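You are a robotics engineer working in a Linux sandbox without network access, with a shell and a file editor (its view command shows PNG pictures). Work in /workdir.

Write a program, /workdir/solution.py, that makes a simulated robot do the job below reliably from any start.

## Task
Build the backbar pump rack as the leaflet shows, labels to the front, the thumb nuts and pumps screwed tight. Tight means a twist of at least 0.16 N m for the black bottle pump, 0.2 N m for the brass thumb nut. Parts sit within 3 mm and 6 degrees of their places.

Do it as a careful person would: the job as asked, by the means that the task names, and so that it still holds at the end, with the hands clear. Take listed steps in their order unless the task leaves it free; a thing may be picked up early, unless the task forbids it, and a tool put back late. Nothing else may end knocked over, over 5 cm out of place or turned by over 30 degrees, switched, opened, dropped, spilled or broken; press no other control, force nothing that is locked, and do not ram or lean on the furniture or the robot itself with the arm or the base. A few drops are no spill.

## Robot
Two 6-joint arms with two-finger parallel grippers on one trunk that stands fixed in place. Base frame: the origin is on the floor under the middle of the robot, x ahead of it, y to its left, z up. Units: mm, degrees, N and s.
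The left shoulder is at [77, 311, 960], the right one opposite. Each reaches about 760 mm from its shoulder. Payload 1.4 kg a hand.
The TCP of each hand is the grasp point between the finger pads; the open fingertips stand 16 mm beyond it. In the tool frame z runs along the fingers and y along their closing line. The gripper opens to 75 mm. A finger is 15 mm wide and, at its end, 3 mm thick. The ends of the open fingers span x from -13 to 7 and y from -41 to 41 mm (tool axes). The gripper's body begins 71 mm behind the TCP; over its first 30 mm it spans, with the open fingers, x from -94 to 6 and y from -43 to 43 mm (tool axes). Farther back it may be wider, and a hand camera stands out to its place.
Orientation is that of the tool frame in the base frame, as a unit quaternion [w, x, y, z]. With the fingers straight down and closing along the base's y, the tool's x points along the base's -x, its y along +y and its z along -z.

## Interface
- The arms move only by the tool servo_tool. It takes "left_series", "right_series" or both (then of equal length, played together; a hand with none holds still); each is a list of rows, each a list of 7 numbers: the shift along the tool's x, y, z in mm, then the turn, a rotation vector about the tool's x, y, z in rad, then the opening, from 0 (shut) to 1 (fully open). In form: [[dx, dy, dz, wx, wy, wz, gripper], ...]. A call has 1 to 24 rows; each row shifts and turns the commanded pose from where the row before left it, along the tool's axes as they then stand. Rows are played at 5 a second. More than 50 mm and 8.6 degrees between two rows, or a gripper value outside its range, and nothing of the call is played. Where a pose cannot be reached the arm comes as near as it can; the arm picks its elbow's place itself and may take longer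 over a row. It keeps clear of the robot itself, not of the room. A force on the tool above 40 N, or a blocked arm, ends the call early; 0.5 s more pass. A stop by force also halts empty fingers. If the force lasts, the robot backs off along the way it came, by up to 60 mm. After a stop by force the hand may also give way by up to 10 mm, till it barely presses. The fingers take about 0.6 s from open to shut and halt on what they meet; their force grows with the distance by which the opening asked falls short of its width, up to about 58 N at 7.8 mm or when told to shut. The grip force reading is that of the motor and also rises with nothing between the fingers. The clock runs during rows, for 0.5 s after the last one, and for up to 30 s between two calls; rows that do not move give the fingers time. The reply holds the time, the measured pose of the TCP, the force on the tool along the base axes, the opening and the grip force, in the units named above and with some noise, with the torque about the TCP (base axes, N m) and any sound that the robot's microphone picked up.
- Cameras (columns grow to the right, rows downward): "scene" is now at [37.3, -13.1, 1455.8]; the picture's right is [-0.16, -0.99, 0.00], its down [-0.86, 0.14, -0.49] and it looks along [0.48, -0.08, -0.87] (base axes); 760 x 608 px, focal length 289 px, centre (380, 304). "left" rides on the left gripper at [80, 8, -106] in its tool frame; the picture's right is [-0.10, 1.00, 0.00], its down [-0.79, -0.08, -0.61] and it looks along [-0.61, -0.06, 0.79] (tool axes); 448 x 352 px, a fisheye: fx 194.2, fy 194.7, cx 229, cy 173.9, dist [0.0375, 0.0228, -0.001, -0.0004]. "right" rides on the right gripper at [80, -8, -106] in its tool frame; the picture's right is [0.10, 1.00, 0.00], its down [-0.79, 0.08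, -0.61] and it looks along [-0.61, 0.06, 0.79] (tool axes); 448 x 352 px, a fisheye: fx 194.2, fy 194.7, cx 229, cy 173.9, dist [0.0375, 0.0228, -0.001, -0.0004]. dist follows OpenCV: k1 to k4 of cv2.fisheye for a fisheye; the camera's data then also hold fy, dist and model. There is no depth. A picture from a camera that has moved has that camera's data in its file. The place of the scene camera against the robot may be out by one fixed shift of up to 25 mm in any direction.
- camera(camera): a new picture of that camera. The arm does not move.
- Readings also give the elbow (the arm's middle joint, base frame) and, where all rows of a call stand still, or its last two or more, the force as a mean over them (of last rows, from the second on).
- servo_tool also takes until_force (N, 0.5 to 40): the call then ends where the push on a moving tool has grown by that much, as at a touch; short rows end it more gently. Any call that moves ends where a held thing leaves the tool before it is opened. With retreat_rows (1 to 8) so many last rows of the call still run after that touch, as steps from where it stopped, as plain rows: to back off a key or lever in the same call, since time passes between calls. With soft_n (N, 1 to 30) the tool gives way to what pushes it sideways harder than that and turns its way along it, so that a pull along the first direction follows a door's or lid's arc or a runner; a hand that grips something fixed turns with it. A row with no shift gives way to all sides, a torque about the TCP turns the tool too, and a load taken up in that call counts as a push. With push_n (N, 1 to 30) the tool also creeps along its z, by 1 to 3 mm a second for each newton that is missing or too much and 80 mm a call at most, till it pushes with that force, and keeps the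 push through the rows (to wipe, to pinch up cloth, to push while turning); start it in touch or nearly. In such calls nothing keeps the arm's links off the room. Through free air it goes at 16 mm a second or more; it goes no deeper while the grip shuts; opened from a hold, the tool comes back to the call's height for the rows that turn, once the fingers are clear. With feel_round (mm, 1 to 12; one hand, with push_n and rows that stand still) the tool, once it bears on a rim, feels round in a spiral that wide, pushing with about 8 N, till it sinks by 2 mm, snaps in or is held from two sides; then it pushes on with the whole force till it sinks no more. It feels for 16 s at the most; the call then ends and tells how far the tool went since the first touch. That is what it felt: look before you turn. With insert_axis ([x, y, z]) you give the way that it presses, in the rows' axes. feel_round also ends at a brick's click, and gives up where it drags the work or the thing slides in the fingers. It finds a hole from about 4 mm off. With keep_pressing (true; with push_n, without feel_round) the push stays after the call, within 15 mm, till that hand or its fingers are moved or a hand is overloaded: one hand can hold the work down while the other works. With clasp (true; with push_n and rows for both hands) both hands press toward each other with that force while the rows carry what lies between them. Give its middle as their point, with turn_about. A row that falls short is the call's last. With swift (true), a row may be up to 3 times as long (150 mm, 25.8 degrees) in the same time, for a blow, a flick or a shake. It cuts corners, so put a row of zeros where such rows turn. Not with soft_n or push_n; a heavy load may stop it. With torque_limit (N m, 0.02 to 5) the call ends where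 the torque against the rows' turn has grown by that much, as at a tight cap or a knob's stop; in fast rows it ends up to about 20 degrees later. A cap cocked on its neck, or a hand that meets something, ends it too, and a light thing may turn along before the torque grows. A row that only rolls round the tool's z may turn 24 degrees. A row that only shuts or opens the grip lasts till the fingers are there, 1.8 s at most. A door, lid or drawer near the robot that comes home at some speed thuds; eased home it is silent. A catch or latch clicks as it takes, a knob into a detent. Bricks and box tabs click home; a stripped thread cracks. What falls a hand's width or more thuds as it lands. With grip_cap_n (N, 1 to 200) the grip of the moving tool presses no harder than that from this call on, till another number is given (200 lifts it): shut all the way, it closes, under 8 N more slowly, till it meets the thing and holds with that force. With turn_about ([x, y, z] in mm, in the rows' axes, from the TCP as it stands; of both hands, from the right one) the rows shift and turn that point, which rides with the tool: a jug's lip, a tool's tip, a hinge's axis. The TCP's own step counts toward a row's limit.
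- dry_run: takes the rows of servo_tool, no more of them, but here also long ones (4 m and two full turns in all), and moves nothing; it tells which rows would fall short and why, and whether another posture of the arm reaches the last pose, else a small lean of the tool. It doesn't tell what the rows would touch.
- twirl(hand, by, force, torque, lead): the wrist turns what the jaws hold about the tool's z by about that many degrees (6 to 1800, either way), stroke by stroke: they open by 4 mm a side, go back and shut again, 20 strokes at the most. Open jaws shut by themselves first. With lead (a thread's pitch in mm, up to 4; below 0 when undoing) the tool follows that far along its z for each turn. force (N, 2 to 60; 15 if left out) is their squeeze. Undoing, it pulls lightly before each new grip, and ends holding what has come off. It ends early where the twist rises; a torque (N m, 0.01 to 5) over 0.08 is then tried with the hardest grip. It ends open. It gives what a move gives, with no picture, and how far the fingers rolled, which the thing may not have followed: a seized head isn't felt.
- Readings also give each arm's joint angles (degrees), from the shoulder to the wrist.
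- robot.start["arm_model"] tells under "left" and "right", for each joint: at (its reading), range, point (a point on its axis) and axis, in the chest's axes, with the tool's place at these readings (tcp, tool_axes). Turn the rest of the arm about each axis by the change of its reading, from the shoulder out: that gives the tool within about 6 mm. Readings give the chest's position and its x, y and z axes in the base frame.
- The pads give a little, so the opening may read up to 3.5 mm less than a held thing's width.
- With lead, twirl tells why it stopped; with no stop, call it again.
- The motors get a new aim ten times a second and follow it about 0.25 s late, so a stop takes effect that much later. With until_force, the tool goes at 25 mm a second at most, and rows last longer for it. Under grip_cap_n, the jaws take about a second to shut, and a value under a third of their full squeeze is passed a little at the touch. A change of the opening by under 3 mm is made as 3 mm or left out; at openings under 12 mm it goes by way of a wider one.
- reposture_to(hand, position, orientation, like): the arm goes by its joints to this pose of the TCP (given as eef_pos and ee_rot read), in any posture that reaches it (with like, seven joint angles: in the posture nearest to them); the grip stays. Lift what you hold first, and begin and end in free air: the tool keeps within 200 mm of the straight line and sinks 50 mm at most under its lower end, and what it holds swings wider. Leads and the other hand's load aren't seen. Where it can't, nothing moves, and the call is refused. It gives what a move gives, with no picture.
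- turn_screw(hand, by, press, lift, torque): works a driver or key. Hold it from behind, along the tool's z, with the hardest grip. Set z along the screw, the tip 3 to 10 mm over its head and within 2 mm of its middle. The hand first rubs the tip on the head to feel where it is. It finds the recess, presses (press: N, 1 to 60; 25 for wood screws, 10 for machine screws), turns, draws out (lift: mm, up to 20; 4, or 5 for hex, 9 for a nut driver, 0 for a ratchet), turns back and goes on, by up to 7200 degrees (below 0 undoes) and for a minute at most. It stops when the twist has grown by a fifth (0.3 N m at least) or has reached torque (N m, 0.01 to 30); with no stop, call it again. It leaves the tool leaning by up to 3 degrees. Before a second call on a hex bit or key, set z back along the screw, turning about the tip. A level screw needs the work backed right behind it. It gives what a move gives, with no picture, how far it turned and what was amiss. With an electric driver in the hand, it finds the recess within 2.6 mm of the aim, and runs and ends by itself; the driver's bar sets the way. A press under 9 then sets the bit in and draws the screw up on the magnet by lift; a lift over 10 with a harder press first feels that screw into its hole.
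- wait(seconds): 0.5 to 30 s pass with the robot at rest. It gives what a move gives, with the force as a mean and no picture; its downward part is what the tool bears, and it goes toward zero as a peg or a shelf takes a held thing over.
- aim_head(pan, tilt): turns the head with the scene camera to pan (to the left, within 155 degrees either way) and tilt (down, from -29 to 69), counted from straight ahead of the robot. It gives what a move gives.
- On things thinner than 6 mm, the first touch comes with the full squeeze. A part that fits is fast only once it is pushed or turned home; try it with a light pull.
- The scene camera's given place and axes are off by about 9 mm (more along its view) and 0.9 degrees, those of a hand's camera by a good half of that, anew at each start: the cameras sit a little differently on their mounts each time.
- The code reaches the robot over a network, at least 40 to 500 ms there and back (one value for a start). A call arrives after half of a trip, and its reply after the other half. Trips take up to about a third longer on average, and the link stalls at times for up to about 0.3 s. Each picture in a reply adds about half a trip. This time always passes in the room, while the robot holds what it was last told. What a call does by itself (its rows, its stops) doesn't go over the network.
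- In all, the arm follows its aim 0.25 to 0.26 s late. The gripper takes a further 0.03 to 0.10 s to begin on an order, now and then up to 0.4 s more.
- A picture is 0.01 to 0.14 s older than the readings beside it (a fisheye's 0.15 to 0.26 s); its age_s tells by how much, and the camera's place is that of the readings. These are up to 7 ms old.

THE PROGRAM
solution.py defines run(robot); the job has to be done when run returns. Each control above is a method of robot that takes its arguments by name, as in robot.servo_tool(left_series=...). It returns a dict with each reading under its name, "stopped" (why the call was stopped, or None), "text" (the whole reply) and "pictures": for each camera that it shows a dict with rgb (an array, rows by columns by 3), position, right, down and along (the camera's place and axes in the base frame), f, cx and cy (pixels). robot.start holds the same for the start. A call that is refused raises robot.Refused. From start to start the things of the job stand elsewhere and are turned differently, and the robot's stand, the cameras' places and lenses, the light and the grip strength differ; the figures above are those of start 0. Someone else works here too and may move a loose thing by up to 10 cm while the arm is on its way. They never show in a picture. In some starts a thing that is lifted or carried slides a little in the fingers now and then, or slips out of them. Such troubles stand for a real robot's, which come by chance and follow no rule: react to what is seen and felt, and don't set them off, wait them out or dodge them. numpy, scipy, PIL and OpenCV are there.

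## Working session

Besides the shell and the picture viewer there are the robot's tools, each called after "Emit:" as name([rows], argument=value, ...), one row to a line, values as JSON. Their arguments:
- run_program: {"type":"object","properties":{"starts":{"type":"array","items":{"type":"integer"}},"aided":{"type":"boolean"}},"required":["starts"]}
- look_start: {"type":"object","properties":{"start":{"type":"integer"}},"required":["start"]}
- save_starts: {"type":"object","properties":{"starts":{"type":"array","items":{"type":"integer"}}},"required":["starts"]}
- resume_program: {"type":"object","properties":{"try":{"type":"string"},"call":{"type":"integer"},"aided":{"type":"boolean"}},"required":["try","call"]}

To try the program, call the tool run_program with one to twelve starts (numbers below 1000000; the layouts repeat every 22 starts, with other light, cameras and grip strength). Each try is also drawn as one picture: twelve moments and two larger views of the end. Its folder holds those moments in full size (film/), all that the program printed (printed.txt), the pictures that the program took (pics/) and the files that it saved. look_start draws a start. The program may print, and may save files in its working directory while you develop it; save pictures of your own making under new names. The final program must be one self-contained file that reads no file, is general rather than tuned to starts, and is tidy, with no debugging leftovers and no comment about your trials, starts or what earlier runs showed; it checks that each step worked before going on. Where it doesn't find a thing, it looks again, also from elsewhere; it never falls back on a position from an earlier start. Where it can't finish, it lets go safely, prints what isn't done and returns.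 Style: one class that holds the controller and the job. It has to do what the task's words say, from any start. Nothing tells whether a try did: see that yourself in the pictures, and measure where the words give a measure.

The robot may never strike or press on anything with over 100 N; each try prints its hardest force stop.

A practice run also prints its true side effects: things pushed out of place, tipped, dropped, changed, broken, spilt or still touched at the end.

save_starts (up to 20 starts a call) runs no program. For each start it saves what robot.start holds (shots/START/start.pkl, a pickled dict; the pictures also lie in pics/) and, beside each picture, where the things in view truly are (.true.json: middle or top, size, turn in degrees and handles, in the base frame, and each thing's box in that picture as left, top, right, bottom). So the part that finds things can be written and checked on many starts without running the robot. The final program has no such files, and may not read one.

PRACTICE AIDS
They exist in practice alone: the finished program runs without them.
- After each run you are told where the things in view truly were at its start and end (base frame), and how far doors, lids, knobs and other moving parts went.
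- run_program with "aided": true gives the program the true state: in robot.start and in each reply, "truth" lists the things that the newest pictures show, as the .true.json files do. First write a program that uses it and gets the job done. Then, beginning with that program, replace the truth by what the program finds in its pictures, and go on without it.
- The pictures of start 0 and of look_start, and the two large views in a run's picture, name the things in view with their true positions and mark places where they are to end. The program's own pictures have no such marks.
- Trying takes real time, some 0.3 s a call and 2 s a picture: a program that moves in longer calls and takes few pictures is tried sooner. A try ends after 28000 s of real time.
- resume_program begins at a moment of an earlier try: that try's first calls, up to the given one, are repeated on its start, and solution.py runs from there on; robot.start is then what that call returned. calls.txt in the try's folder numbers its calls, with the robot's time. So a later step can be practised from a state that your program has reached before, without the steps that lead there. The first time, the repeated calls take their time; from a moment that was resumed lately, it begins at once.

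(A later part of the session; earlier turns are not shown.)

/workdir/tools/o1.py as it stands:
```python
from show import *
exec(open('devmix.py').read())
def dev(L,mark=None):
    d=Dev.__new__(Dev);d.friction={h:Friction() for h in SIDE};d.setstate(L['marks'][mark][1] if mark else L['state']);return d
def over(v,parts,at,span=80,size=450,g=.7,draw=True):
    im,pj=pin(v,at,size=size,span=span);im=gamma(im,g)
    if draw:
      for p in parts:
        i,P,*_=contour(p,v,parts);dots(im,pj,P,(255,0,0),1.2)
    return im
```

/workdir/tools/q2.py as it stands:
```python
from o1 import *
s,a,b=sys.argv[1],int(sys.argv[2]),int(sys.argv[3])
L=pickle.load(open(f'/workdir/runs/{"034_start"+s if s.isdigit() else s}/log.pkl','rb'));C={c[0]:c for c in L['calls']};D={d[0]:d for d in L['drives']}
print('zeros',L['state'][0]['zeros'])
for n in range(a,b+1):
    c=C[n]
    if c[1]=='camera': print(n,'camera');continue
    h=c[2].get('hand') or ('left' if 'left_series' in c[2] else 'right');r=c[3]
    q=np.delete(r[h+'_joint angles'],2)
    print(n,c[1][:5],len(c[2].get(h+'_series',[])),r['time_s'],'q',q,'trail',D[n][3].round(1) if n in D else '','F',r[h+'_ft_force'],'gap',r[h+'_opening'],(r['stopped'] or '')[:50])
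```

```bash
cd /workdir/tools && rm -f ../v/a.png; python3 tr.py 036_start37:707:purple_tag:110 036_start37:755:purple_tag:110 036_start41:619:nut_2:80 036_start39:945:grate:300 && sed -n "/=== STEP 5 /,/closed/p" ../runs/036_start32/log.txt | grep -v "match" | sed -e 's/  */ /g' | cut -c1-170 | tail -18; python3 q2.py 036_start32 702 721
```

```text
703 1631 settle 2 15.84 [-4.21 3.38 -0. -0.95 -1.23 -0.22] [ 0. 0. 0. 1.11 0. -0.7 ]
704 1633 settle 3 17.92 [-4.89 4.01 0. -1.23 -1.42 -0.69] [ 0. 1.79 0. 1.32 0. -0.66]
705 1635 settle 4 9.88 [-3.04 2.8 0. -1.88 -1.87 -1.51] [0. 0. 0. 0.91 0. 0. ]
706 1637 settle 5 11.32 [-4.16 3.7 0. -2.07 -2.09 -1.52] [0. 0. 0. 1.23 0. 0. ]
707 1640 settle 6 14.64 [-4.23 3.33 0. -2.66 -2.77 -1.56] [ 0. 0. 0. 1.06 0. -0.84]
708 1642 settle 7 18.03 [-5.06 3.93 0. -3.04 -3.06 -2.07] [ 0. 1.85 0. 1.26 0. -1.03]
709 1644 settle 8 11.77 [-2.53 1.75 0. -4.13 -3.92 -2.96] [ 0. 0. 0. 0.52 0. -0.91]
709 1644 settle 0 11.77 [ -8.38 7.02 -11.77 -2.61 -2.18 -2.94] [ 0. 2.46 0. 0.52 0. -0.93]
710 1646 settle 1 6.3 [-7.74 5.36 -6.3 -3.81 -2.7 -3.6 ] [ 0. 1.45 0. 0.97 0.3 -0.92]
711 1648 settle 2 7.07 [-9.05 3.69 -7.07 -5.14 -2.71 -4.05] [ 0. 1.33 0. 0.92 1.11 -1.04]
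712 1650 settle 3 7.25 [-9.07 4.09 -7.25 -5.96 -3.04 -5.06] [ 0. 1.43 0. 0.94 1. -1. ]
713 1652 settle 4 7.6 [-9.71 4.94 -7.6 -6.6 -3.17 -6.11] [ 0. 1.59 0. 1.1 0.92 -0.95]
714 1654 settle 5 8.09 [-10.42 5.74 -8.09 -7.5 -3.47 -7.09] [ 0. 1.78 0. 1.25 0.86 -0.96]
715 1656 settle 6 8.49 [-10.8 6.33 -8.49 -8.45 -3.82 -7.99] [ 0. 1.93 0. 1.32 0.78 -0.95]
719 1662 settle 7 9.26 [-12.77 8.65 -9.26 -9.25 -4.04 -9.02] [ 0.75 1.79 0. 1.65 2.16 -1.19]
720 1665 settle 8 9.71 [-11.7 8.58 -9.71 -9.55 -5.07 -11.05] [ 0.76 1.92 0. 1.38 1.88 -0.96]
720 1665 neared 16.1
721 1666 closed 0.0 0.0
zeros {'left': array([ 0.18,  0.26,  0.07, -0.4 , -1.11,  3.09]), 'right': array([0.02, 0.08, 0.06, 1.57, 1.45, 0.4 ])}
702 servo 6 1628.9 q [-41.9  41.6 106.8  40.4  66.8  61.2] trail [-0.1 -0.1  0.4  0.9 -0.5  0.5] F [0.9, -0.9, -0.1] gap 41.8 
703 servo 6 1631.0 q [-41.9  41.8 105.8  41.2  66.8  60.9] trail [-0.1 -0.2  0.5  0.9  0.1 -0.5] F [-1.7, 1.6, 0.6] gap 41.8 
704 servo 6 1633.2 q [-41.9  42.  104.9  42.1  66.8  60.4] trail [-0.1 -0.3  0.5  1.2  0.1 -0.4] F [-0.9, 0.2, 1.3] gap 41.8 
705 servo 6 1635.2 q [-41.9  44.2 104.   43.4  66.9  59.5] trail [-0.1  0.1  0.4  1.1  0.  -0. ] F [-2.8, 3.3, 2.2] gap 41.8 
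706 servo 6 1637.4 q [-41.9  44.3 103.2  44.1  66.9  59.6] trail [-0.1 -0.3  0.3  1.4  0.1  0.2] F [0.7, -1.2, 0.0] gap 41.8 
707 servo 6 1639.5 q [-41.8  44.3 102.3  45.2  66.9  59.6] trail [-0.2 -0.1  0.4  1.2  0.1  0.2] F [0.1, -0.2, 0.1] gap 41.8 
708 servo 6 1641.6 q [-41.7  44.4 101.1  46.4  66.9  59.2] trail [-0.2 -0.3  0.7  1.1  0.1  0.5] F [-1.6, 1.2, 0.3] gap 41.8 
709 servo 6 1643.8 q [-41.7  46.6  99.9  48.3  66.9  58.2] trail [-0.2  0.1  0.7  0.5  0.1  0.6] F [-3.5, 3.6, 1.7] gap 41.8 
710 servo 6 1645.9 q [-41.7  48.5  98.6  49.2  66.5  57.4] trail [-0.1  0.9  0.8  0.6  0.6  0.5] F [-2.3, 1.2, 5.7] gap 41.8 
711 servo 6 1648.0 q [-41.6  49.5  97.2  50.7  65.6  56.7] trail [-0.1  0.9  0.9  0.3  0.6  0.4] F [-2.3, 0.7, 3.1] gap 41.8 
712 servo 6 1650.0 q [-41.6  50.7  95.4  52.6  65.6  55.5] trail [-0.1  0.7  1.3 -0.2  0.8  0.7] F [-2.9, 2.4, 4.4] gap 41.8 
713 servo 6 1652.1 q [-41.6  51.8  93.6  54.3  65.5  54.4] trail [-0.1  1.   1.3 -0.2  0.9  0.8] F [-3.5, 0.7, 4.0] gap 41.8 
714 servo 6 1654.4 q [-41.6  53.1  91.5  56.4  65.4  53.2] trail [-0.1  1.   1.6 -0.6  1.   0.9] F [-1.0, 0.1, 4.2] gap 41.8 
715 servo 6 1656.5 q [-41.6  54.4  89.4  58.5  65.3  52.1] trail [-0.   1.3  1.6 -0.6  1.1  0.9] F [-1.6, 1.5, 6.7] gap 41.8 
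716 servo 6 1658.7 q [-41.6  55.9  86.6  60.9  65.4  50.9] trail  F [-2.2, 0.6, 7.2] gap 41.8 
717 servo 2 1659.9 q [-41.6  55.9  86.6  60.9  65.4  50.9] trail  F [-2.0, 1.1, 5.4] gap 41.8 
718 servo 2 1661.2 q [-41.7  55.9  86.6  60.9  65.3  50.9] trail  F [-1.1, 0.9, 6.0] gap 41.8 
719 servo 2 1662.5 q [-41.7  56.   86.6  60.9  65.3  50.9] trail [-0.1  1.3  2.3 -1.1  0.9  1. ] F [-1.4, 0.9, 6.1] gap 41.8 
720 servo 6 1664.6 q [-41.1  57.2  84.2  63.5  66.3  49.5] trail [ 0.4  1.5  1.9 -0.9  1.3  1. ] F [-0.9, 0.0, 6.9] gap 41.8 
721 servo 1 1666.5 q [-40.8  57.8  84.4  64.1  66.3  49.9] trail  F [-1.6, 0.7, 4.2] gap 0.0 
```

View /workdir/v/a.png

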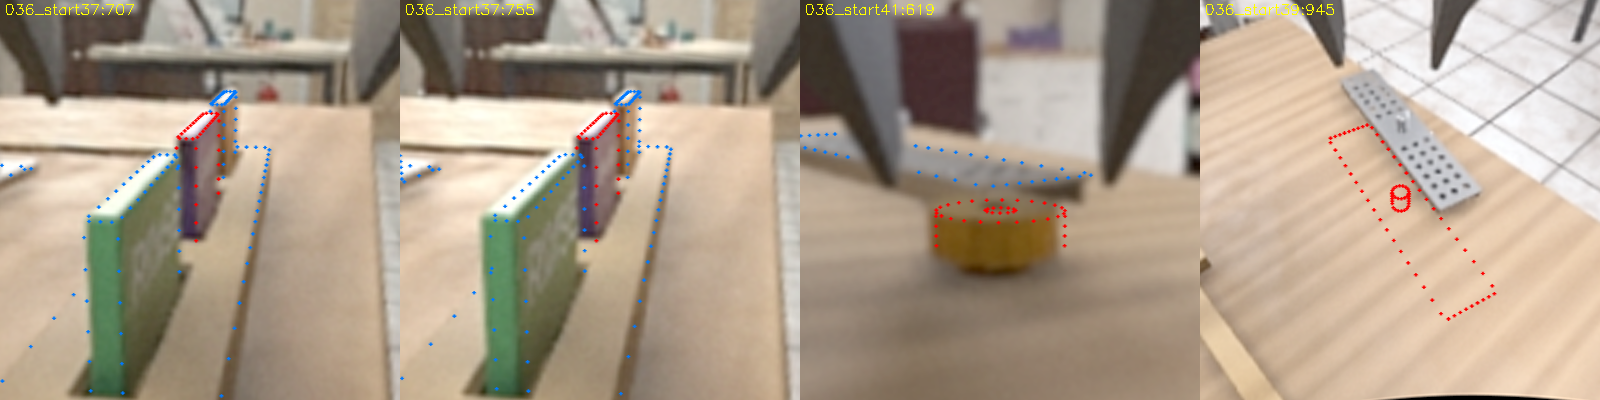

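```bash
cd /workdir; ls; wc -l src/*.py; cat build.sh
```

```text
__pycache__
build.sh
mk.sh
old
pics
runs
shots
solution.py
src
start0
tools
v
   182 src/10_geometry.py
   157 src/20_camera.py
   241 src/30_shapes.py
   208 src/40_fitting.py
   104 src/45_grips.py
   350 src/50_control.py
   113 src/60_survey.py
   431 src/70_handling.py
   131 src/80_job.py
  1917 total
#!/bin/bash
# build.sh            -> final solution.py ;  build.sh exp.py -> dev version with job(d)
cd /workdir
if [ $# -eq 0 ]; then cat src/*.py > solution.py; else cat src/*.py tools/devmix.py "$@" > solution.py; fi
cat src/*.py > tools/lib.py
python3 -m py_compile solution.py
```

```bash
cd /workdir; cat src/10_geometry.py src/20_camera.py src/30_shapes.py
```

```text
"""Builds the backbar pump rack with two soft arms.

The arms are calibrated from their own cameras, every part is located by fitting
its shape to the pictures, and every step is looked at again before the next.
Lengths are in mm and angles in degrees.
"""
import collections
import contextlib
import copy
import functools
import itertools

import cv2
import numpy as np
from scipy import ndimage, sparse
from scipy.spatial import ConvexHull
from scipy.spatial.transform import Rotation

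# ------------------------------------------------------------------ poses

X, Y, Z = np.eye(3)


def unit(v):
    v = np.asarray(v, float)
    return v / (np.linalg.norm(v, axis=-1, keepdims=True) + 1e-12)


def wrap(angle, period=360):
    return (angle + period / 2) % period - period / 2


def shift(x=0.0, y=0.0, z=0.0):
    x, y, z = np.broadcast_arrays(x, y, z)
    pose = np.tile(np.eye(4), x.shape + (1, 1))
    pose[..., 0, 3], pose[..., 1, 3], pose[..., 2, 3] = x, y, z
    return pose


def turn(axis, angle):
    """Pose turned about the axis 0, 1 or 2; angle may be an array."""
    angle = np.radians(angle)
    pose = np.tile(np.eye(4), np.shape(angle) + (1, 1))
    i, j = (axis + 1) % 3, (axis + 2) % 3
    pose[..., i, i] = pose[..., j, j] = np.cos(angle)
    pose[..., j, i], pose[..., i, j] = np.sin(angle), -np.sin(angle)
    return pose


def flat_pose(x, y, z, yaw=0.0):
    return shift(x, y, z) @ turn(2, yaw)


def inverse(pose):
    return np.linalg.inv(pose)


def apply(pose, points):
    return np.asarray(points, float) @ np.swapaxes(pose[..., :3, :3], -1, -2) + (
        pose[..., None, :3, 3] if np.ndim(points) > 1 else pose[..., :3, 3])


def from_twist(twist):
    pose = shift(*twist[:3])
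    pose[:3, :3] = Rotation.from_rotvec(twist[3:], degrees=True).as_matrix()
    return pose


def to_twist(pose):
    return np.r_[pose[:3, 3], Rotation.from_matrix(pose[:3, :3]).as_rotvec(degrees=True)]


def yaw_of(pose):
    return np.degrees(np.arctan2(pose[1, 0], pose[0, 0]))


def lean_of(pose):
    return np.degrees(np.arccos(np.clip(pose[2, 2], -1, 1)))


def between(start, end, step, swing):
    """Poses along the straight way from start to end, without start."""
    twist = to_twist(inverse(start) @ end)
    count = int(np.ceil(max(np.linalg.norm(twist[:3]) / step, np.linalg.norm(twist[3:]) / swing, 1e-6)))
    return np.array([start @ from_twist(twist * (i + 1) / count) for i in range(count)])


def pointing(azimuth, tilt):
    """Tool with a level closing line, its fingers tilted from straight down toward azimuth."""
    return turn(2, azimuth) @ turn(1, 180 - np.asarray(tilt, float))


# ------------------------------------------------------------------ arms

SIDE = {"left": 1, "right": -1}
JOINT_MIN = np.array([-148.0, -88, 2, -88, 2, -118])
JOINT_MAX = np.array([66.0, 118, 175, 88, 178, 118])  # the first keeps the arm off the robot's chest
UPPER_ARM, FOREARM, WRIST, FLANGE = 264.0, (245.0, 60.0), 74.0, (166.3, -44.0)
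FRICTION = np.array([(-0.27, -1.0, -0.75, -0.5, -0.5, -0.4),  # how far a joint trails its command, going back
                     (0.27, 0.78, 0.3, 0.55, 0.5, 0.42)])  # and forth
SCATTER = np.array([0.08, 0.14, 0.3, 0.17, 0.13, 0.13])  # how far from its aim it comes to rest
RUN_UP = np.array([0.4, 0.9, 0.9, 0.9, 0.9, 0.9])  # the way that it needs to end one move like another
OPEN = 75.0
BACKLASH = np.array([0.13, 0.06, 0.03, 0.03, 0.08, 0.05])
FLEX = np.array([0.0, 0.045, 0.1, 0.4, 0.5, 0.3])  # degrees per N m
ERROR_SPREAD = np.r_[0.8, 0.4, 0.5, 2, 2, 3.5,  # the joints' zeros
                     0.6, 0.6, 0.6, 0.35, 0.35, 0.35,  # the camera's seat
                     7, 4, 4, 0.3, 0.6, 0.1]  # the shoulder's seat


def shoulder(hand):
    return np.array([60.0, 300.0 * SIDE[hand], 960.0])


def links(hand, joints):
    """Frames of the six joints and of the tool."""
    side, q = SIDE[hand], np.moveaxis(np.asarray(joints, float), -1, 0)
    steps = (shift(*shoulder(hand)) @ turn(2, -side * q[0]),
             shift(20) @ turn(1, q[1]),
             shift(z=UPPER_ARM) @ turn(1, q[2] - 90),
             shift(FOREARM[0], 0, FOREARM[1]) @ turn(1, q[3]),
             shift(WRIST) @ turn(2, side * (q[4] - 90)),
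             turn(0, -side * q[5]),
             shift(FLANGE[0], 0, FLANGE[1]) @ turn(1, 90))
    return list(itertools.accumulate(steps, np.matmul))


def forward(hand, joints):
    return links(hand, joints)[-1]


def solve_arm(hand, pose):
    """Joint angles for tool poses, and what is to spare of reach and joint ranges."""
    side, fore = SIDE[hand], np.hypot(*FOREARM)
    wrist = pose[..., :3, 3] - FLANGE[0] * pose[..., :3, 2] + FLANGE[1] * pose[..., :3, 0] - shoulder(hand)
    azimuth = np.degrees(np.arctan2(wrist[..., 1], wrist[..., 0]))
    local = turn(2, -azimuth) @ pose
    pitch = wrap(np.degrees(np.arctan2(-local[..., 2, 2], local[..., 0, 2])) - 90) + 90
    yaw = np.degrees(np.arcsin(np.clip(local[..., 1, 2], -1, 1)))
    out = np.hypot(wrist[..., 0], wrist[..., 1]) - 20 - WRIST * np.cos(np.radians(pitch))
    up = wrist[..., 2] + WRIST * np.sin(np.radians(pitch))
    span = np.hypot(out, up)

    def corner(a, b, c):
        return np.degrees(np.arccos(np.clip((a * a + b * b - c * c) / (2 * a * b), -1, 1)))

    lift = np.degrees(np.arctan2(out, up)) - corner(UPPER_ARM, span, fore)
    elbow = 180 - corner(UPPER_ARM, fore, span) + np.degrees(np.arctan2(FOREARM[1], FOREARM[0]))
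    rest = turn(2, -yaw) @ turn(1, -pitch) @ local
    roll = -side * np.degrees(np.arctan2(rest[..., 2, 1], rest[..., 1, 1]))
    joints = np.stack([-side * azimuth, lift, elbow, pitch - lift - elbow + 90, 90 + side * yaw, roll], -1)
    in_range = np.minimum(joints - JOINT_MIN, JOINT_MAX - joints).min(-1)
    return joints, np.minimum(UPPER_ARM + fore - span, 2 * in_range)


def jacobian(hand, joints, point):
    """Shift of a point that rides with the tool, and the tool's turn, per degree of each joint."""
    side, frames = SIDE[hand], links(hand, joints)
    axes = np.array([f[:3, :3] @ a for f, a in zip(frames, (-side * Z, Y, Y, Y, side * Z, -side * X))])
    arms = point - np.array([f[:3, 3] for f in frames[:6]])
    return np.r_[np.radians(np.cross(axes, arms).T), axes.T]


def best_steps(slope, miss):
    """The steps of those joints that, for all their scatter, should leave least of a miss."""
    options = []
    for chosen in itertools.product((0, 1), repeat=6):
        used = slope * chosen
        steps = np.linalg.solve(used.T @ used + 0.03 * np.eye(6), used.T @ miss)
        options.append((miss @ (miss - used @ steps) + np.sum((0.6 * SCATTER * used) ** 2) + 0.02 * sum(chosen), steps))
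    return min(options, key=lambda option: option[0])[1]


def sag(hand, joints):
    """How far the links bend under their own weight, joint by joint."""
    frames = links(hand, joints)
    masses = ((1.15, frames[2][:3, 3], 2), (0.9, frames[3][:3, 3], 3), (0.9, apply(frames[6], [-40, 0, -120]), 6))
    torque = sum(-9.81e-3 * kg * np.degrees(jacobian(hand, joints, at)[2]) * (np.arange(6) < carried_by)
                 for kg, at, carried_by in masses)
    return FLEX * torque


# ------------------------------------------------------------------ cameras

class View:
    """A picture with its lens and the pose of its camera."""

    def __init__(self, picture, hand=None):
        self.rgb, self.hand = np.ascontiguousarray(picture["rgb"], np.uint8), hand
        self.focal = np.array([picture["f"], picture.get("fy", picture["f"])])
        self.centre = np.array([picture["cx"], picture["cy"]])
        self.fisheye = picture.get("dist")
        left, _, right = np.linalg.svd(np.array([picture["right"], picture["down"], picture["along"]], float).T)
        self.pose = shift(*picture["position"])
        self.pose[:3, :3] = left @ right
        self.joints = self.opening = self.mount = None

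    @property
    def blind(self):
        """The solids of the camera's own gripper."""
        if self.mount is None:
            return np.zeros((0, 10, 4))
        return Part("gripper", gripper_shape(round(self.opening)), self.pose @ inverse(self.mount)).planes(1.2)

    def _stretch(self, angle):
        return 1 + sum(k * angle ** (2 * i + 2) for i, k in enumerate(self.fisheye))

    def lens(self, points):
        """Pixels of points given in the camera's frame."""
        if self.fisheye is None:
            scale = 1 / np.maximum(points[..., 2], 1e-3)
        else:
            radius = np.hypot(points[..., 0], points[..., 1]) + 1e-9
            angle = np.arctan2(radius, points[..., 2])
            scale = angle * self._stretch(np.minimum(angle, 1.6)) / radius
        return points[..., :2] * scale[..., None] * self.focal + self.centre

    def project(self, points):
        return self.lens((np.asarray(points, float) - self.pose[:3, 3]) @ self.pose[:3, :3])

    def bearings(self, pixels):
        """Unit rays through pixels, in the camera's frame."""
        plane = (np.asarray(pixels, float) - self.centre) / self.focal
        radius = np.linalg.norm(plane, axis=-1, keepdims=True) + 1e-9
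        angle = np.arctan(radius)
        if self.fisheye is not None:
            for _ in range(10):
                angle = radius / self._stretch(angle)
        return np.concatenate([plane * np.sin(angle) / radius, np.cos(angle)], -1)

    def on_level(self, pixels, height):
        rays = self.bearings(pixels) @ self.pose[:3, :3].T
        return self.pose[:3, 3] + rays * (height - self.pose[2, 3]) / np.minimum(rays[..., 2:], -1e-3)

    def inside(self, pixels, border=3):
        height, width = self.rgb.shape[:2]
        ok = np.all((pixels >= border) & (pixels <= [width - 1 - border, height - 1 - border]), -1)
        if self.fisheye is not None:
            ok &= np.linalg.norm(pixels - self.centre, axis=-1) < LENS_CIRCLE - border
        return ok

    def open_sight(self, known=()):
        """1 where the picture shows the room, 0 where it shows known parts, the camera's own gripper or nothing."""
        height, width = self.rgb.shape[:2]
        pixels = np.stack(np.meshgrid(np.arange(2, width, 4), np.arange(2, height, 4)), -1).reshape(-1, 2)
        clear = self.inside(pixels) & ~hidden(apply(self.pose, 500 * self.bearings(pixels)), self.pose[:3, 3], self.blind)
        clear = cv2.resize(clear.reshape(height // 4, -1).astype(np.float32), (width, height), interpolation=cv2.INTER_NEAREST)
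        for part in known:
            for points in part.shape.wires:
                local = apply(inverse(self.pose) @ part.pose, points)
                if local[:, 2].min() > 0:
                    cv2.fillConvexPoly(clear, cv2.convexHull(np.rint(self.lens(local).clip(-2000, 2000)).astype(np.int32)), 0)
        return clear


LENS_CIRCLE = 226


def find_features(view, mask):
    sift = cv2.SIFT_create(1200, contrastThreshold=0.015, enable_precise_upscale=True)
    points, codes = sift.detectAndCompute(cv2.cvtColor(view.rgb, cv2.COLOR_RGB2GRAY), mask.astype(np.uint8))
    if codes is None:
        return np.zeros((0, 2)), np.zeros((0, 128), np.float32)
    pixels = np.array([p.pt for p in points])
    first = np.unique(pixels.round(2), axis=0, return_index=True)[1]
    return pixels[first], np.sqrt(codes[first] / codes[first].sum(1, keepdims=True))


def match_features(first, second):
    """Index pairs of features that are each other's clear best."""
    if min(len(first), len(second)) < 2:
        return np.zeros((0, 2), int)
    gap = np.sqrt(np.maximum(2 - 2 * first @ second.T, 0))
    best, two = gap.argmin(1), np.partition(gap, 1, axis=1)
    clear = (two[:, 0] < 0.78 * two[:, 1]) & (gap.argmin(0)[best] == np.arange(len(best)))
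    return np.c_[np.flatnonzero(clear), best[clear]]


def landmarks(views, pixels, matches, tolerance):
    """Chains matches into points in space; gives the points and rows of view, point, pixel."""
    first = np.r_[0, np.cumsum([len(p) for p in pixels])]
    owner = np.repeat(np.arange(len(views)), np.diff(first))
    rays = np.concatenate([v.bearings(p) @ v.pose[:3, :3].T for v, p in zip(views, pixels)])
    eyes = np.array([v.pose[:3, 3] for v in views])[owner]
    a, b = np.concatenate([m + first[[i, j]] for (i, j), m in matches.items()]).T
    meet = np.abs(np.sum(unit(np.cross(eyes[b] - eyes[a], rays[a])) * rays[b], 1)) < tolerance
    graph = sparse.coo_matrix((np.ones(meet.sum()), (a[meet], b[meet])), (len(rays),) * 2)
    count, chain = sparse.csgraph.connected_components(graph, directed=False)
    across = np.eye(3) - rays[:, :, None] * rays[:, None]
    normal, pull = np.tile(1e-9 * np.eye(3), (count, 1, 1)), np.zeros((count, 3, 1))
    np.add.at(normal, chain, across)
    np.add.at(pull, chain, across @ eyes[:, :, None])
    points = np.linalg.solve(normal, pull)[..., 0]
    depth = np.sum((points[chain] - eyes) * rays, 1)
    miss = np.linalg.norm(np.cross(points[chain] - eyes, rays), axis=1)
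    size = np.bincount(chain)
    good = size >= 3
    good &= np.bincount(np.unique(np.c_[chain, owner], axis=0)[:, 0]) == size
    good[chain[(depth < 60) | (depth > 8000) | (miss > 1.2 * tolerance * depth)]] = False
    used = good[chain]
    return points[good], owner[used], (np.cumsum(good) - 1)[chain[used]], np.concatenate(pixels)[used]


def reduce_bundle(views, points, seen_in, seen_point, seen_at):
    """Normal equations for steps of the cameras, and a function that lets the points follow them."""
    poses = np.array([v.pose for v in views])[seen_in]
    local = np.einsum("nji,nj->ni", poses[:, :3, :3], points[seen_point] - poses[:, :3, 3])
    nudged = local[:, None] + np.r_[np.zeros((1, 3)), 0.01 * np.eye(3)]
    pixels = np.zeros((len(local), 4, 2))
    for i, view in enumerate(views):
        pixels[seen_in == i] = view.lens(nudged[seen_in == i])
    miss = seen_at - pixels[:, 0]
    error = np.linalg.norm(miss, axis=1)
    weight = 1 / (0.35 * np.hypot(1, error / max(0.4, 2 * np.median(error))))
    slope = (pixels[:, 1:] - pixels[:, :1]).transpose(0, 2, 1) / 0.01 * weight[:, None, None]
    miss = (miss * weight[:, None]).ravel()

    def blocks(values, column, columns):
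        size = (2 * len(values), values.shape[2] * columns)
        return sparse.bsr_matrix((values, column, np.arange(len(values) + 1)), size).tocsr()

    by_camera = blocks(np.concatenate([-slope, np.radians(np.cross(slope, local[:, None]))], 2), seen_in, len(views))
    slope = slope @ poses[:, :3, :3].transpose(0, 2, 1)
    by_point = blocks(slope, seen_point, len(points))
    own = np.zeros((len(points), 3, 3))
    np.add.at(own, seen_point, slope.transpose(0, 2, 1) @ slope)
    own += 1e-5 * np.trace(own, axis1=1, axis2=2)[:, None, None] * np.eye(3)
    own = sparse.bsr_matrix((np.linalg.inv(own), np.arange(len(points)), np.arange(len(points) + 1))).tocsr()
    mixed, pull = by_camera.T @ by_point, by_point.T @ miss

    def follow(step):
        move = (own @ (pull - mixed.T @ step)).reshape(-1, 3)
        limit = 0.4 * np.linalg.norm(points - poses[:, :3, 3].mean(0), axis=1, keepdims=True)
        return points + move * np.minimum(1, limit / (np.linalg.norm(move, axis=1, keepdims=True) + 1e-9))

    normal = (by_camera.T @ by_camera - mixed @ own @ mixed.T).toarray()
    return normal, by_camera.T @ miss - mixed @ (own @ pull), follow, np.median(error)


# ------------------------------------------------------------------ shapes

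PRINTED = -1e-6  # in place of a radius: the edge of something printed on its first face


class Shape:
    """Convex solids for hiding and bumping, and samples along the edges for fitting.

    A sample is a point, its edge's direction, the two faces that meet there and the edge's radius.
    """

    def __init__(self, colour=None):
        self.colour, self.samples, self.wires = colour, np.zeros((0, 13)), []
        self.solids, self.bounds, self.skin = np.zeros((0, 10, 4)), np.zeros((0, 2, 3)), np.zeros((0, 3))

    @staticmethod
    def count(length):
        return int(np.ceil(1.3 * np.sqrt(length)))

    def solid(self, corners):
        corners = np.array(corners, float)
        planes = np.unique(ConvexHull(corners).equations.round(4) * [1, 1, 1, -1] + 0.0, axis=0)
        self.solids = np.r_[self.solids, np.resize(planes, (1, 10, 4))]
        self.bounds = np.r_[self.bounds, [[corners.min(0), corners.max(0)]]]
        touches = np.abs(corners @ planes[:, :3].T - planes[:, 3]) < 0.1
        lines = [np.linspace(corners[a], corners[b], 2 + int(np.linalg.norm(corners[a] - corners[b]) / 8))[1:-1]
                 for a, b in np.argwhere(np.triu(touches.astype(int) @ touches.T, 1) >= 2)]
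        self.wires.append(np.concatenate([corners] + lines))
        self.skin = np.concatenate(self.wires)
        return self

    def block(self, *spans):
        return self.solid(list(itertools.product(*spans)))

    def prism(self, x, y, zs, radius):
        ring = apply(turn(2, np.arange(8) * 45.0 + 22.5), 1.04 * radius * X)
        return self.solid(np.r_[ring + [x, y, zs[0]], ring + [x, y, zs[1]]])

    def edge(self, points, direction, face, other, radius=0.0):
        columns = np.broadcast_arrays(points, direction, face, other)
        self.samples = np.r_[self.samples, np.c_[np.hstack(columns), np.full(len(points), radius)]]
        return self

    def line(self, start, end, face, other, radius=0.0):
        start, end = np.asarray(start, float), np.asarray(end, float)
        count = self.count(np.linalg.norm(end - start))
        points = start + (np.arange(count)[:, None] + 0.5) / count * (end - start)
        return self.edge(points, unit(end - start), face, other, radius)

    def outline(self, *spans, radius=0.0, corner=0.0, sense=1, axes=(0, 1, 2), ends=(0, 1)):
        """Edges of a box; radius rounds them all, corner the upright ones; sense -1 makes it a recess."""
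        spans = np.array(spans, float)
        for axis in axes:
            i, j = (axis + 1) % 3, (axis + 2) % 3
            rounding, short = (max(radius, corner), radius) if axis == 2 else (radius, max(radius, corner))
            for a, b in itertools.product((0, 1), repeat=2):
                if axis == 2 or (a if i == 2 else b) in ends:
                    faces = np.eye(3)[[i, j]] * [[2 * a - 1], [2 * b - 1]]
                    middle = spans[[i, j], [a, b]] @ np.abs(faces) - rounding * faces.sum(0)
                    start, end = middle + np.outer(spans[axis] + [short, -short], np.eye(3)[axis])
                    self.line(start, end, *(faces * [sense, sense, 1]), rounding)
        return self

    def box(self, *spans, **rounding):
        return self.block(*spans).outline(*spans, **rounding)

    def recess(self, xs, ys, top):
        return self.outline(xs, ys, (top, top), sense=-1, axes=(0, 1), ends=(1,))

    def rim(self, x, y, z, radius, face=1, sense=1):
        out = apply(turn(2, np.linspace(0, 360, 2 * self.count(6 * radius), endpoint=False)), X)
        return self.edge([x, y, z] + radius * out, np.cross(Z, out), face * Z, sense * out)

    def rod(self, x, y, zs, radius, rims=(0, 1)):
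        for way in (1, -1):
            self.line(*[[x, y, z] for z in zs[::way]], 0 * Z, 0 * Z, radius)
        for end in rims:
            self.rim(x, y, zs[end], radius, 2 * end - 1)
        return self.prism(x, y, zs, radius)


class Part:
    """A thing with a shape and a pose."""

    def __init__(self, name, shape, pose):
        self.name, self.shape, self.pose = name, shape, pose

    def planes(self, grown=0.0):
        planes = self.shape.solids.copy()
        planes[..., :3] = planes[..., :3] @ self.pose[:3, :3].T
        planes[..., 3] += planes[..., :3] @ self.pose[:3, 3] + grown
        return planes


def about(middle, size):
    return middle - size / 2, middle + size / 2


# The parts' frames lie under their middles, with the axes of the rack when they are in place:
# x to the back, y to the left, z up.
COLOURS = ("purple", "orange", "green")
PITCH, POST_Y = 72.0, 123.0
POCKET_X, PAN_X, SLOT_X = 42.3, -23.0, -66.3
BASE_TOP, BLOCK_TOP, RAIL_TOP, POST_TOP, STUD_TOP = 6.9, 28.2, 18.8, 108.1, 122.0
NECK_TOP, PLATE, TUBE, COLLAR_SEAT = 122.6, 4.6, 96.0, 109.4
STAND_TOP, STAND_PITCH, REST_TOP, HOLDER_FLOOR = 103.0, 75.0, 14.0, 5.0
LEAFLET_LEAN, TABLE_SKIN = 30.0, 4.2


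def rack_shape():
    shape = Shape("grey").box((-75, 75), (-135, 135), (0, BASE_TOP))
    shape.box(about(POCKET_X, 60.4), about(0, 208.2), (BASE_TOP, BLOCK_TOP))
    shape.box(about(SLOT_X + 0.2, 16.2), about(0, 207.8), (BASE_TOP, RAIL_TOP))
    for y in (-PITCH, 0, PITCH):
        shape.recess(about(POCKET_X, 49.5), about(y, 49.5), BLOCK_TOP)
        shape.recess(about(SLOT_X, 6.4), about(y, 51.3), RAIL_TOP)
    for side in (-1, 1):
        shape.rod(POCKET_X, side * POST_Y, (BASE_TOP, POST_TOP), 7, rims=(1,))
        shape.rod(POCKET_X, side * POST_Y, (POST_TOP, STUD_TOP), 2.3, rims=(1,))
        for x, y in ((28.6, 85), (-28.6, 85), (0, 104.1)):
            shape.prism(PAN_X + x, side * y, (BASE_TOP, 15.7), 2.5)
    return shape


def bottle_shape(colour):
    shape = Shape(colour).box(about(0, 46.4), about(0, 46.4), (0, 96.9), radius=3.5)
    for side in (-1, 1):
        corners = [(side * 23.4, y, z) for y, z in ((-18, 33.5), (18, 33.5), (18, 83.8), (-18, 83.8))]
        for start, end, inward in zip(corners, corners[1:] + corners[:1], (Z, -Y, -Z, Y)):
            shape.line(start, end, side * X, inward, PRINTED)
    return shape.rod(0, 0, (99.3, NECK_TOP), 11.3, rims=(1,)).rim(0, 0, NECK_TOP, 9.6, sense=-1)


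def keeper_shape():
    shape = Shape("grey").box(about(0, 40), about(0, 270), (0, PLATE))
    for y, radius in ((-POST_Y, 3.4), (-PITCH, 13.2), (0, 13.2), (PITCH, 13.2), (POST_Y, 3.4)):
        shape.rim(0, y, PLATE, radius, sense=-1)
    return shape


def pump_shape():
    shape = Shape("black").rod(0, 0, (0, 17.8), 16).rod(0, 0, (19.5, 24.2), 9, rims=(1,))
    shape.rod(0, 0, (24.2, 33.4), 4.5, rims=()).rod(0, 0, (33.4, 42), 11.3)
    return shape.box((-27.7, -11), about(0, 7.6), (35.3, 41.6), radius=1).prism(0, 0, (-TUBE, 0), 2)


def pan_shape():
    shape = Shape("black").outline(about(0, 48.6), about(0, 199), (0, 15.6), radius=1, corner=3)
    for side in (-1, 1):
        shape.block(about(side * 23, 2.6), about(0, 199), (0, 15.6))
        shape.block(about(0, 48.6), about(side * 98.2, 2.6), (0, 15.6))
    return shape.block(about(0, 46), about(0, 196), (0, 2))


def grate_shape():
    shape = Shape("grey").outline(about(0, 39.8), about(0, 187.6), (10.1, 10.1), axes=(0, 1), ends=(1,))
    return shape.block(about(0, 39.8), about(0, 187.6), (0, 10.1)).rod(0, 0, (10.1, 24.7), 6.2)


def stand_shape():
    shape = Shape("wood").box(about(0, 226), about(0, 46), (STAND_TOP - 5, STAND_TOP))
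    for side in (-1, 1):
        shape.block(about(side * 110, 6), about(0, 46), (0, STAND_TOP - 5))
    return shape


def leaflet_shape():
    shape, tip = Shape("white").outline((0, 0), about(0, 421), (3, 306), axes=(1, 2)), turn(1, LEAFLET_LEAN)
    shape.samples[:, :12] = (shape.samples[:, :12].reshape(-1, 3) @ tip[:3, :3].T).reshape(-1, 12)
    return shape.solid([(x, y, z) for x, z in ((0, 0), (153, 265), (160, 265), (160, 0)) for y in (-210, 210)])


SHAPES = {"rack": rack_shape(), "keeper": keeper_shape(), "pump": pump_shape(), "pan": pan_shape(),
          "grate": grate_shape(), "stand": stand_shape(), "leaflet": leaflet_shape(),
          "nut": Shape("brass").rod(0, 0, (5, 13), 12.9).rod(0, 0, (0, 5), 7, rims=(0,)).rim(0, 0, 13, 3.05, sense=-1),
          "holder": Shape("wood").box(about(0, 32), about(0, 224), (0, 16)),
          "deck": Shape().block((-95, 153), about(0, 886), (825, 862)),
          "rest": Shape("wood").block((-23, 23), (-107, -93), (0, REST_TOP)).block((-23, 23), (93, 107), (0, REST_TOP)),
          **{f"{colour} bottle": bottle_shape(colour) for colour in COLOURS},
          **{f"{colour} tag": Shape(colour).box(about(0, 4.6), about(0, 49.6), (0, 36)) for colour in COLOURS}}
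TABLE = Part("table", Shape().block((-260, 380), about(0, 900), (-40, TABLE_SKIN)), np.eye(4))


@functools.lru_cache(maxsize=200)
def gripper_shape(opening, margin=0.0):
    """Fingers, body, wrist and camera in the tool's frame; all but the fingers are grown by margin."""
    shape = Shape("black")
    sections = ((16, -4, 7, 2.5), (-12, -26, 7.5, 7), (-68, -78, 8, 29))  # z, least and most x, thickness
    for side in (-1, 1):
        for pair in (sections[:2], sections[1:]):
            shape.solid([(x, side * (opening / 2 + y), z) for z, *xs, thick in pair for x in xs for y in (0, thick)])
    grown = np.array([-margin, margin])
    shape.block(*(np.array([(-94, 6), (-46, 46), (-100, -65)]) + grown))
    shape.block(*(np.array([(-75, -13), (-31, 31), (-220, -100)]) + grown))
    if margin:
        shape.block(*(np.array([(-13, 78), (-14, 14), (-130, -116)]) + grown))
        cube = list(itertools.product(*(np.array([(-12, 12), (-20, 20), (-12, 12)]) + grown)))
        shape.solid(apply(shift(87, 0, -116) @ turn(1, -37.6), cube))
    return shape


def finger_outline():
    """The silhouette of the open fingers and the wrist, as the hand's own camera sees it."""
    shape = Shape("black")
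    outer = np.array([(7.15, 39.6, 14), (7.35, 44.2, -12.75), (8, 58.8, -49.7)])
    inner = np.array([(-4.85, 37.1, 13), (-16.5, 37.3, 0.95), (-51.6, 39.35, -40)])
    for side in (-1, 1):
        for corners, facing in ((outer, side), (inner, -side)):
            for start, end in zip(corners, corners[1:]):
                shape.line(start * [1, side, 1], end * [1, side, 1], X, facing * Y)
        shape.line((7.15, side * 37.5, 13.8), (7.15, side * 38.5, 13.8), X, Z)
        shape.line(*[(-43.1, 0, z) for z in (-95, -125)[::side]], 0 * Z, 0 * Z, 28.2)
    return shape


def depth_in(points, planes):
    """The least distance of points from solids; it is negative inside one."""
    if not len(points) or not len(planes):
        return np.inf
    flat = planes.transpose(1, 0, 2).reshape(-1, 4).astype(np.float32)
    return float((flat[:, :3] @ points.T.astype(np.float32) - flat[:, 3:]).reshape(10, -1).max(0).min())


def clearance(moving, poses, obstacles, enough=25.0, floor=True):
    """For each pose of the tool, the gap between parts that ride with it and the table or the obstacles."""
    skin = np.concatenate([apply(p.pose, p.shape.skin) for p in moving])
    planes = np.concatenate([p.planes() for p in moving])
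    others = np.concatenate([apply(p.pose, p.shape.skin) for p in obstacles])
    solids = np.concatenate([p.planes() for p in obstacles])
    middle = np.concatenate([apply(p.pose, p.shape.bounds.mean(1)) for p in obstacles])
    half = np.concatenate([np.ptp(p.shape.bounds, axis=1) / 2 @ np.abs(p.pose[:3, :3]).T for p in obstacles]) + enough
    low, high, gaps = skin.min(0) - enough, skin.max(0) + enough, []
    for pose in poses:
        points, local = apply(pose, skin), apply(inverse(pose), others)
        near = np.all((middle + half > points.min(0)) & (middle - half < points.max(0)), 1)
        top = (middle + half)[near, 2].max(initial=0)
        gaps.append(min(enough, points[:, 2].min() if floor else enough, depth_in(points[points[:, 2] < top], solids[near]),
                        depth_in(local[np.all((local > low) & (local < high), 1)], planes)))
    return np.array(gaps)
```

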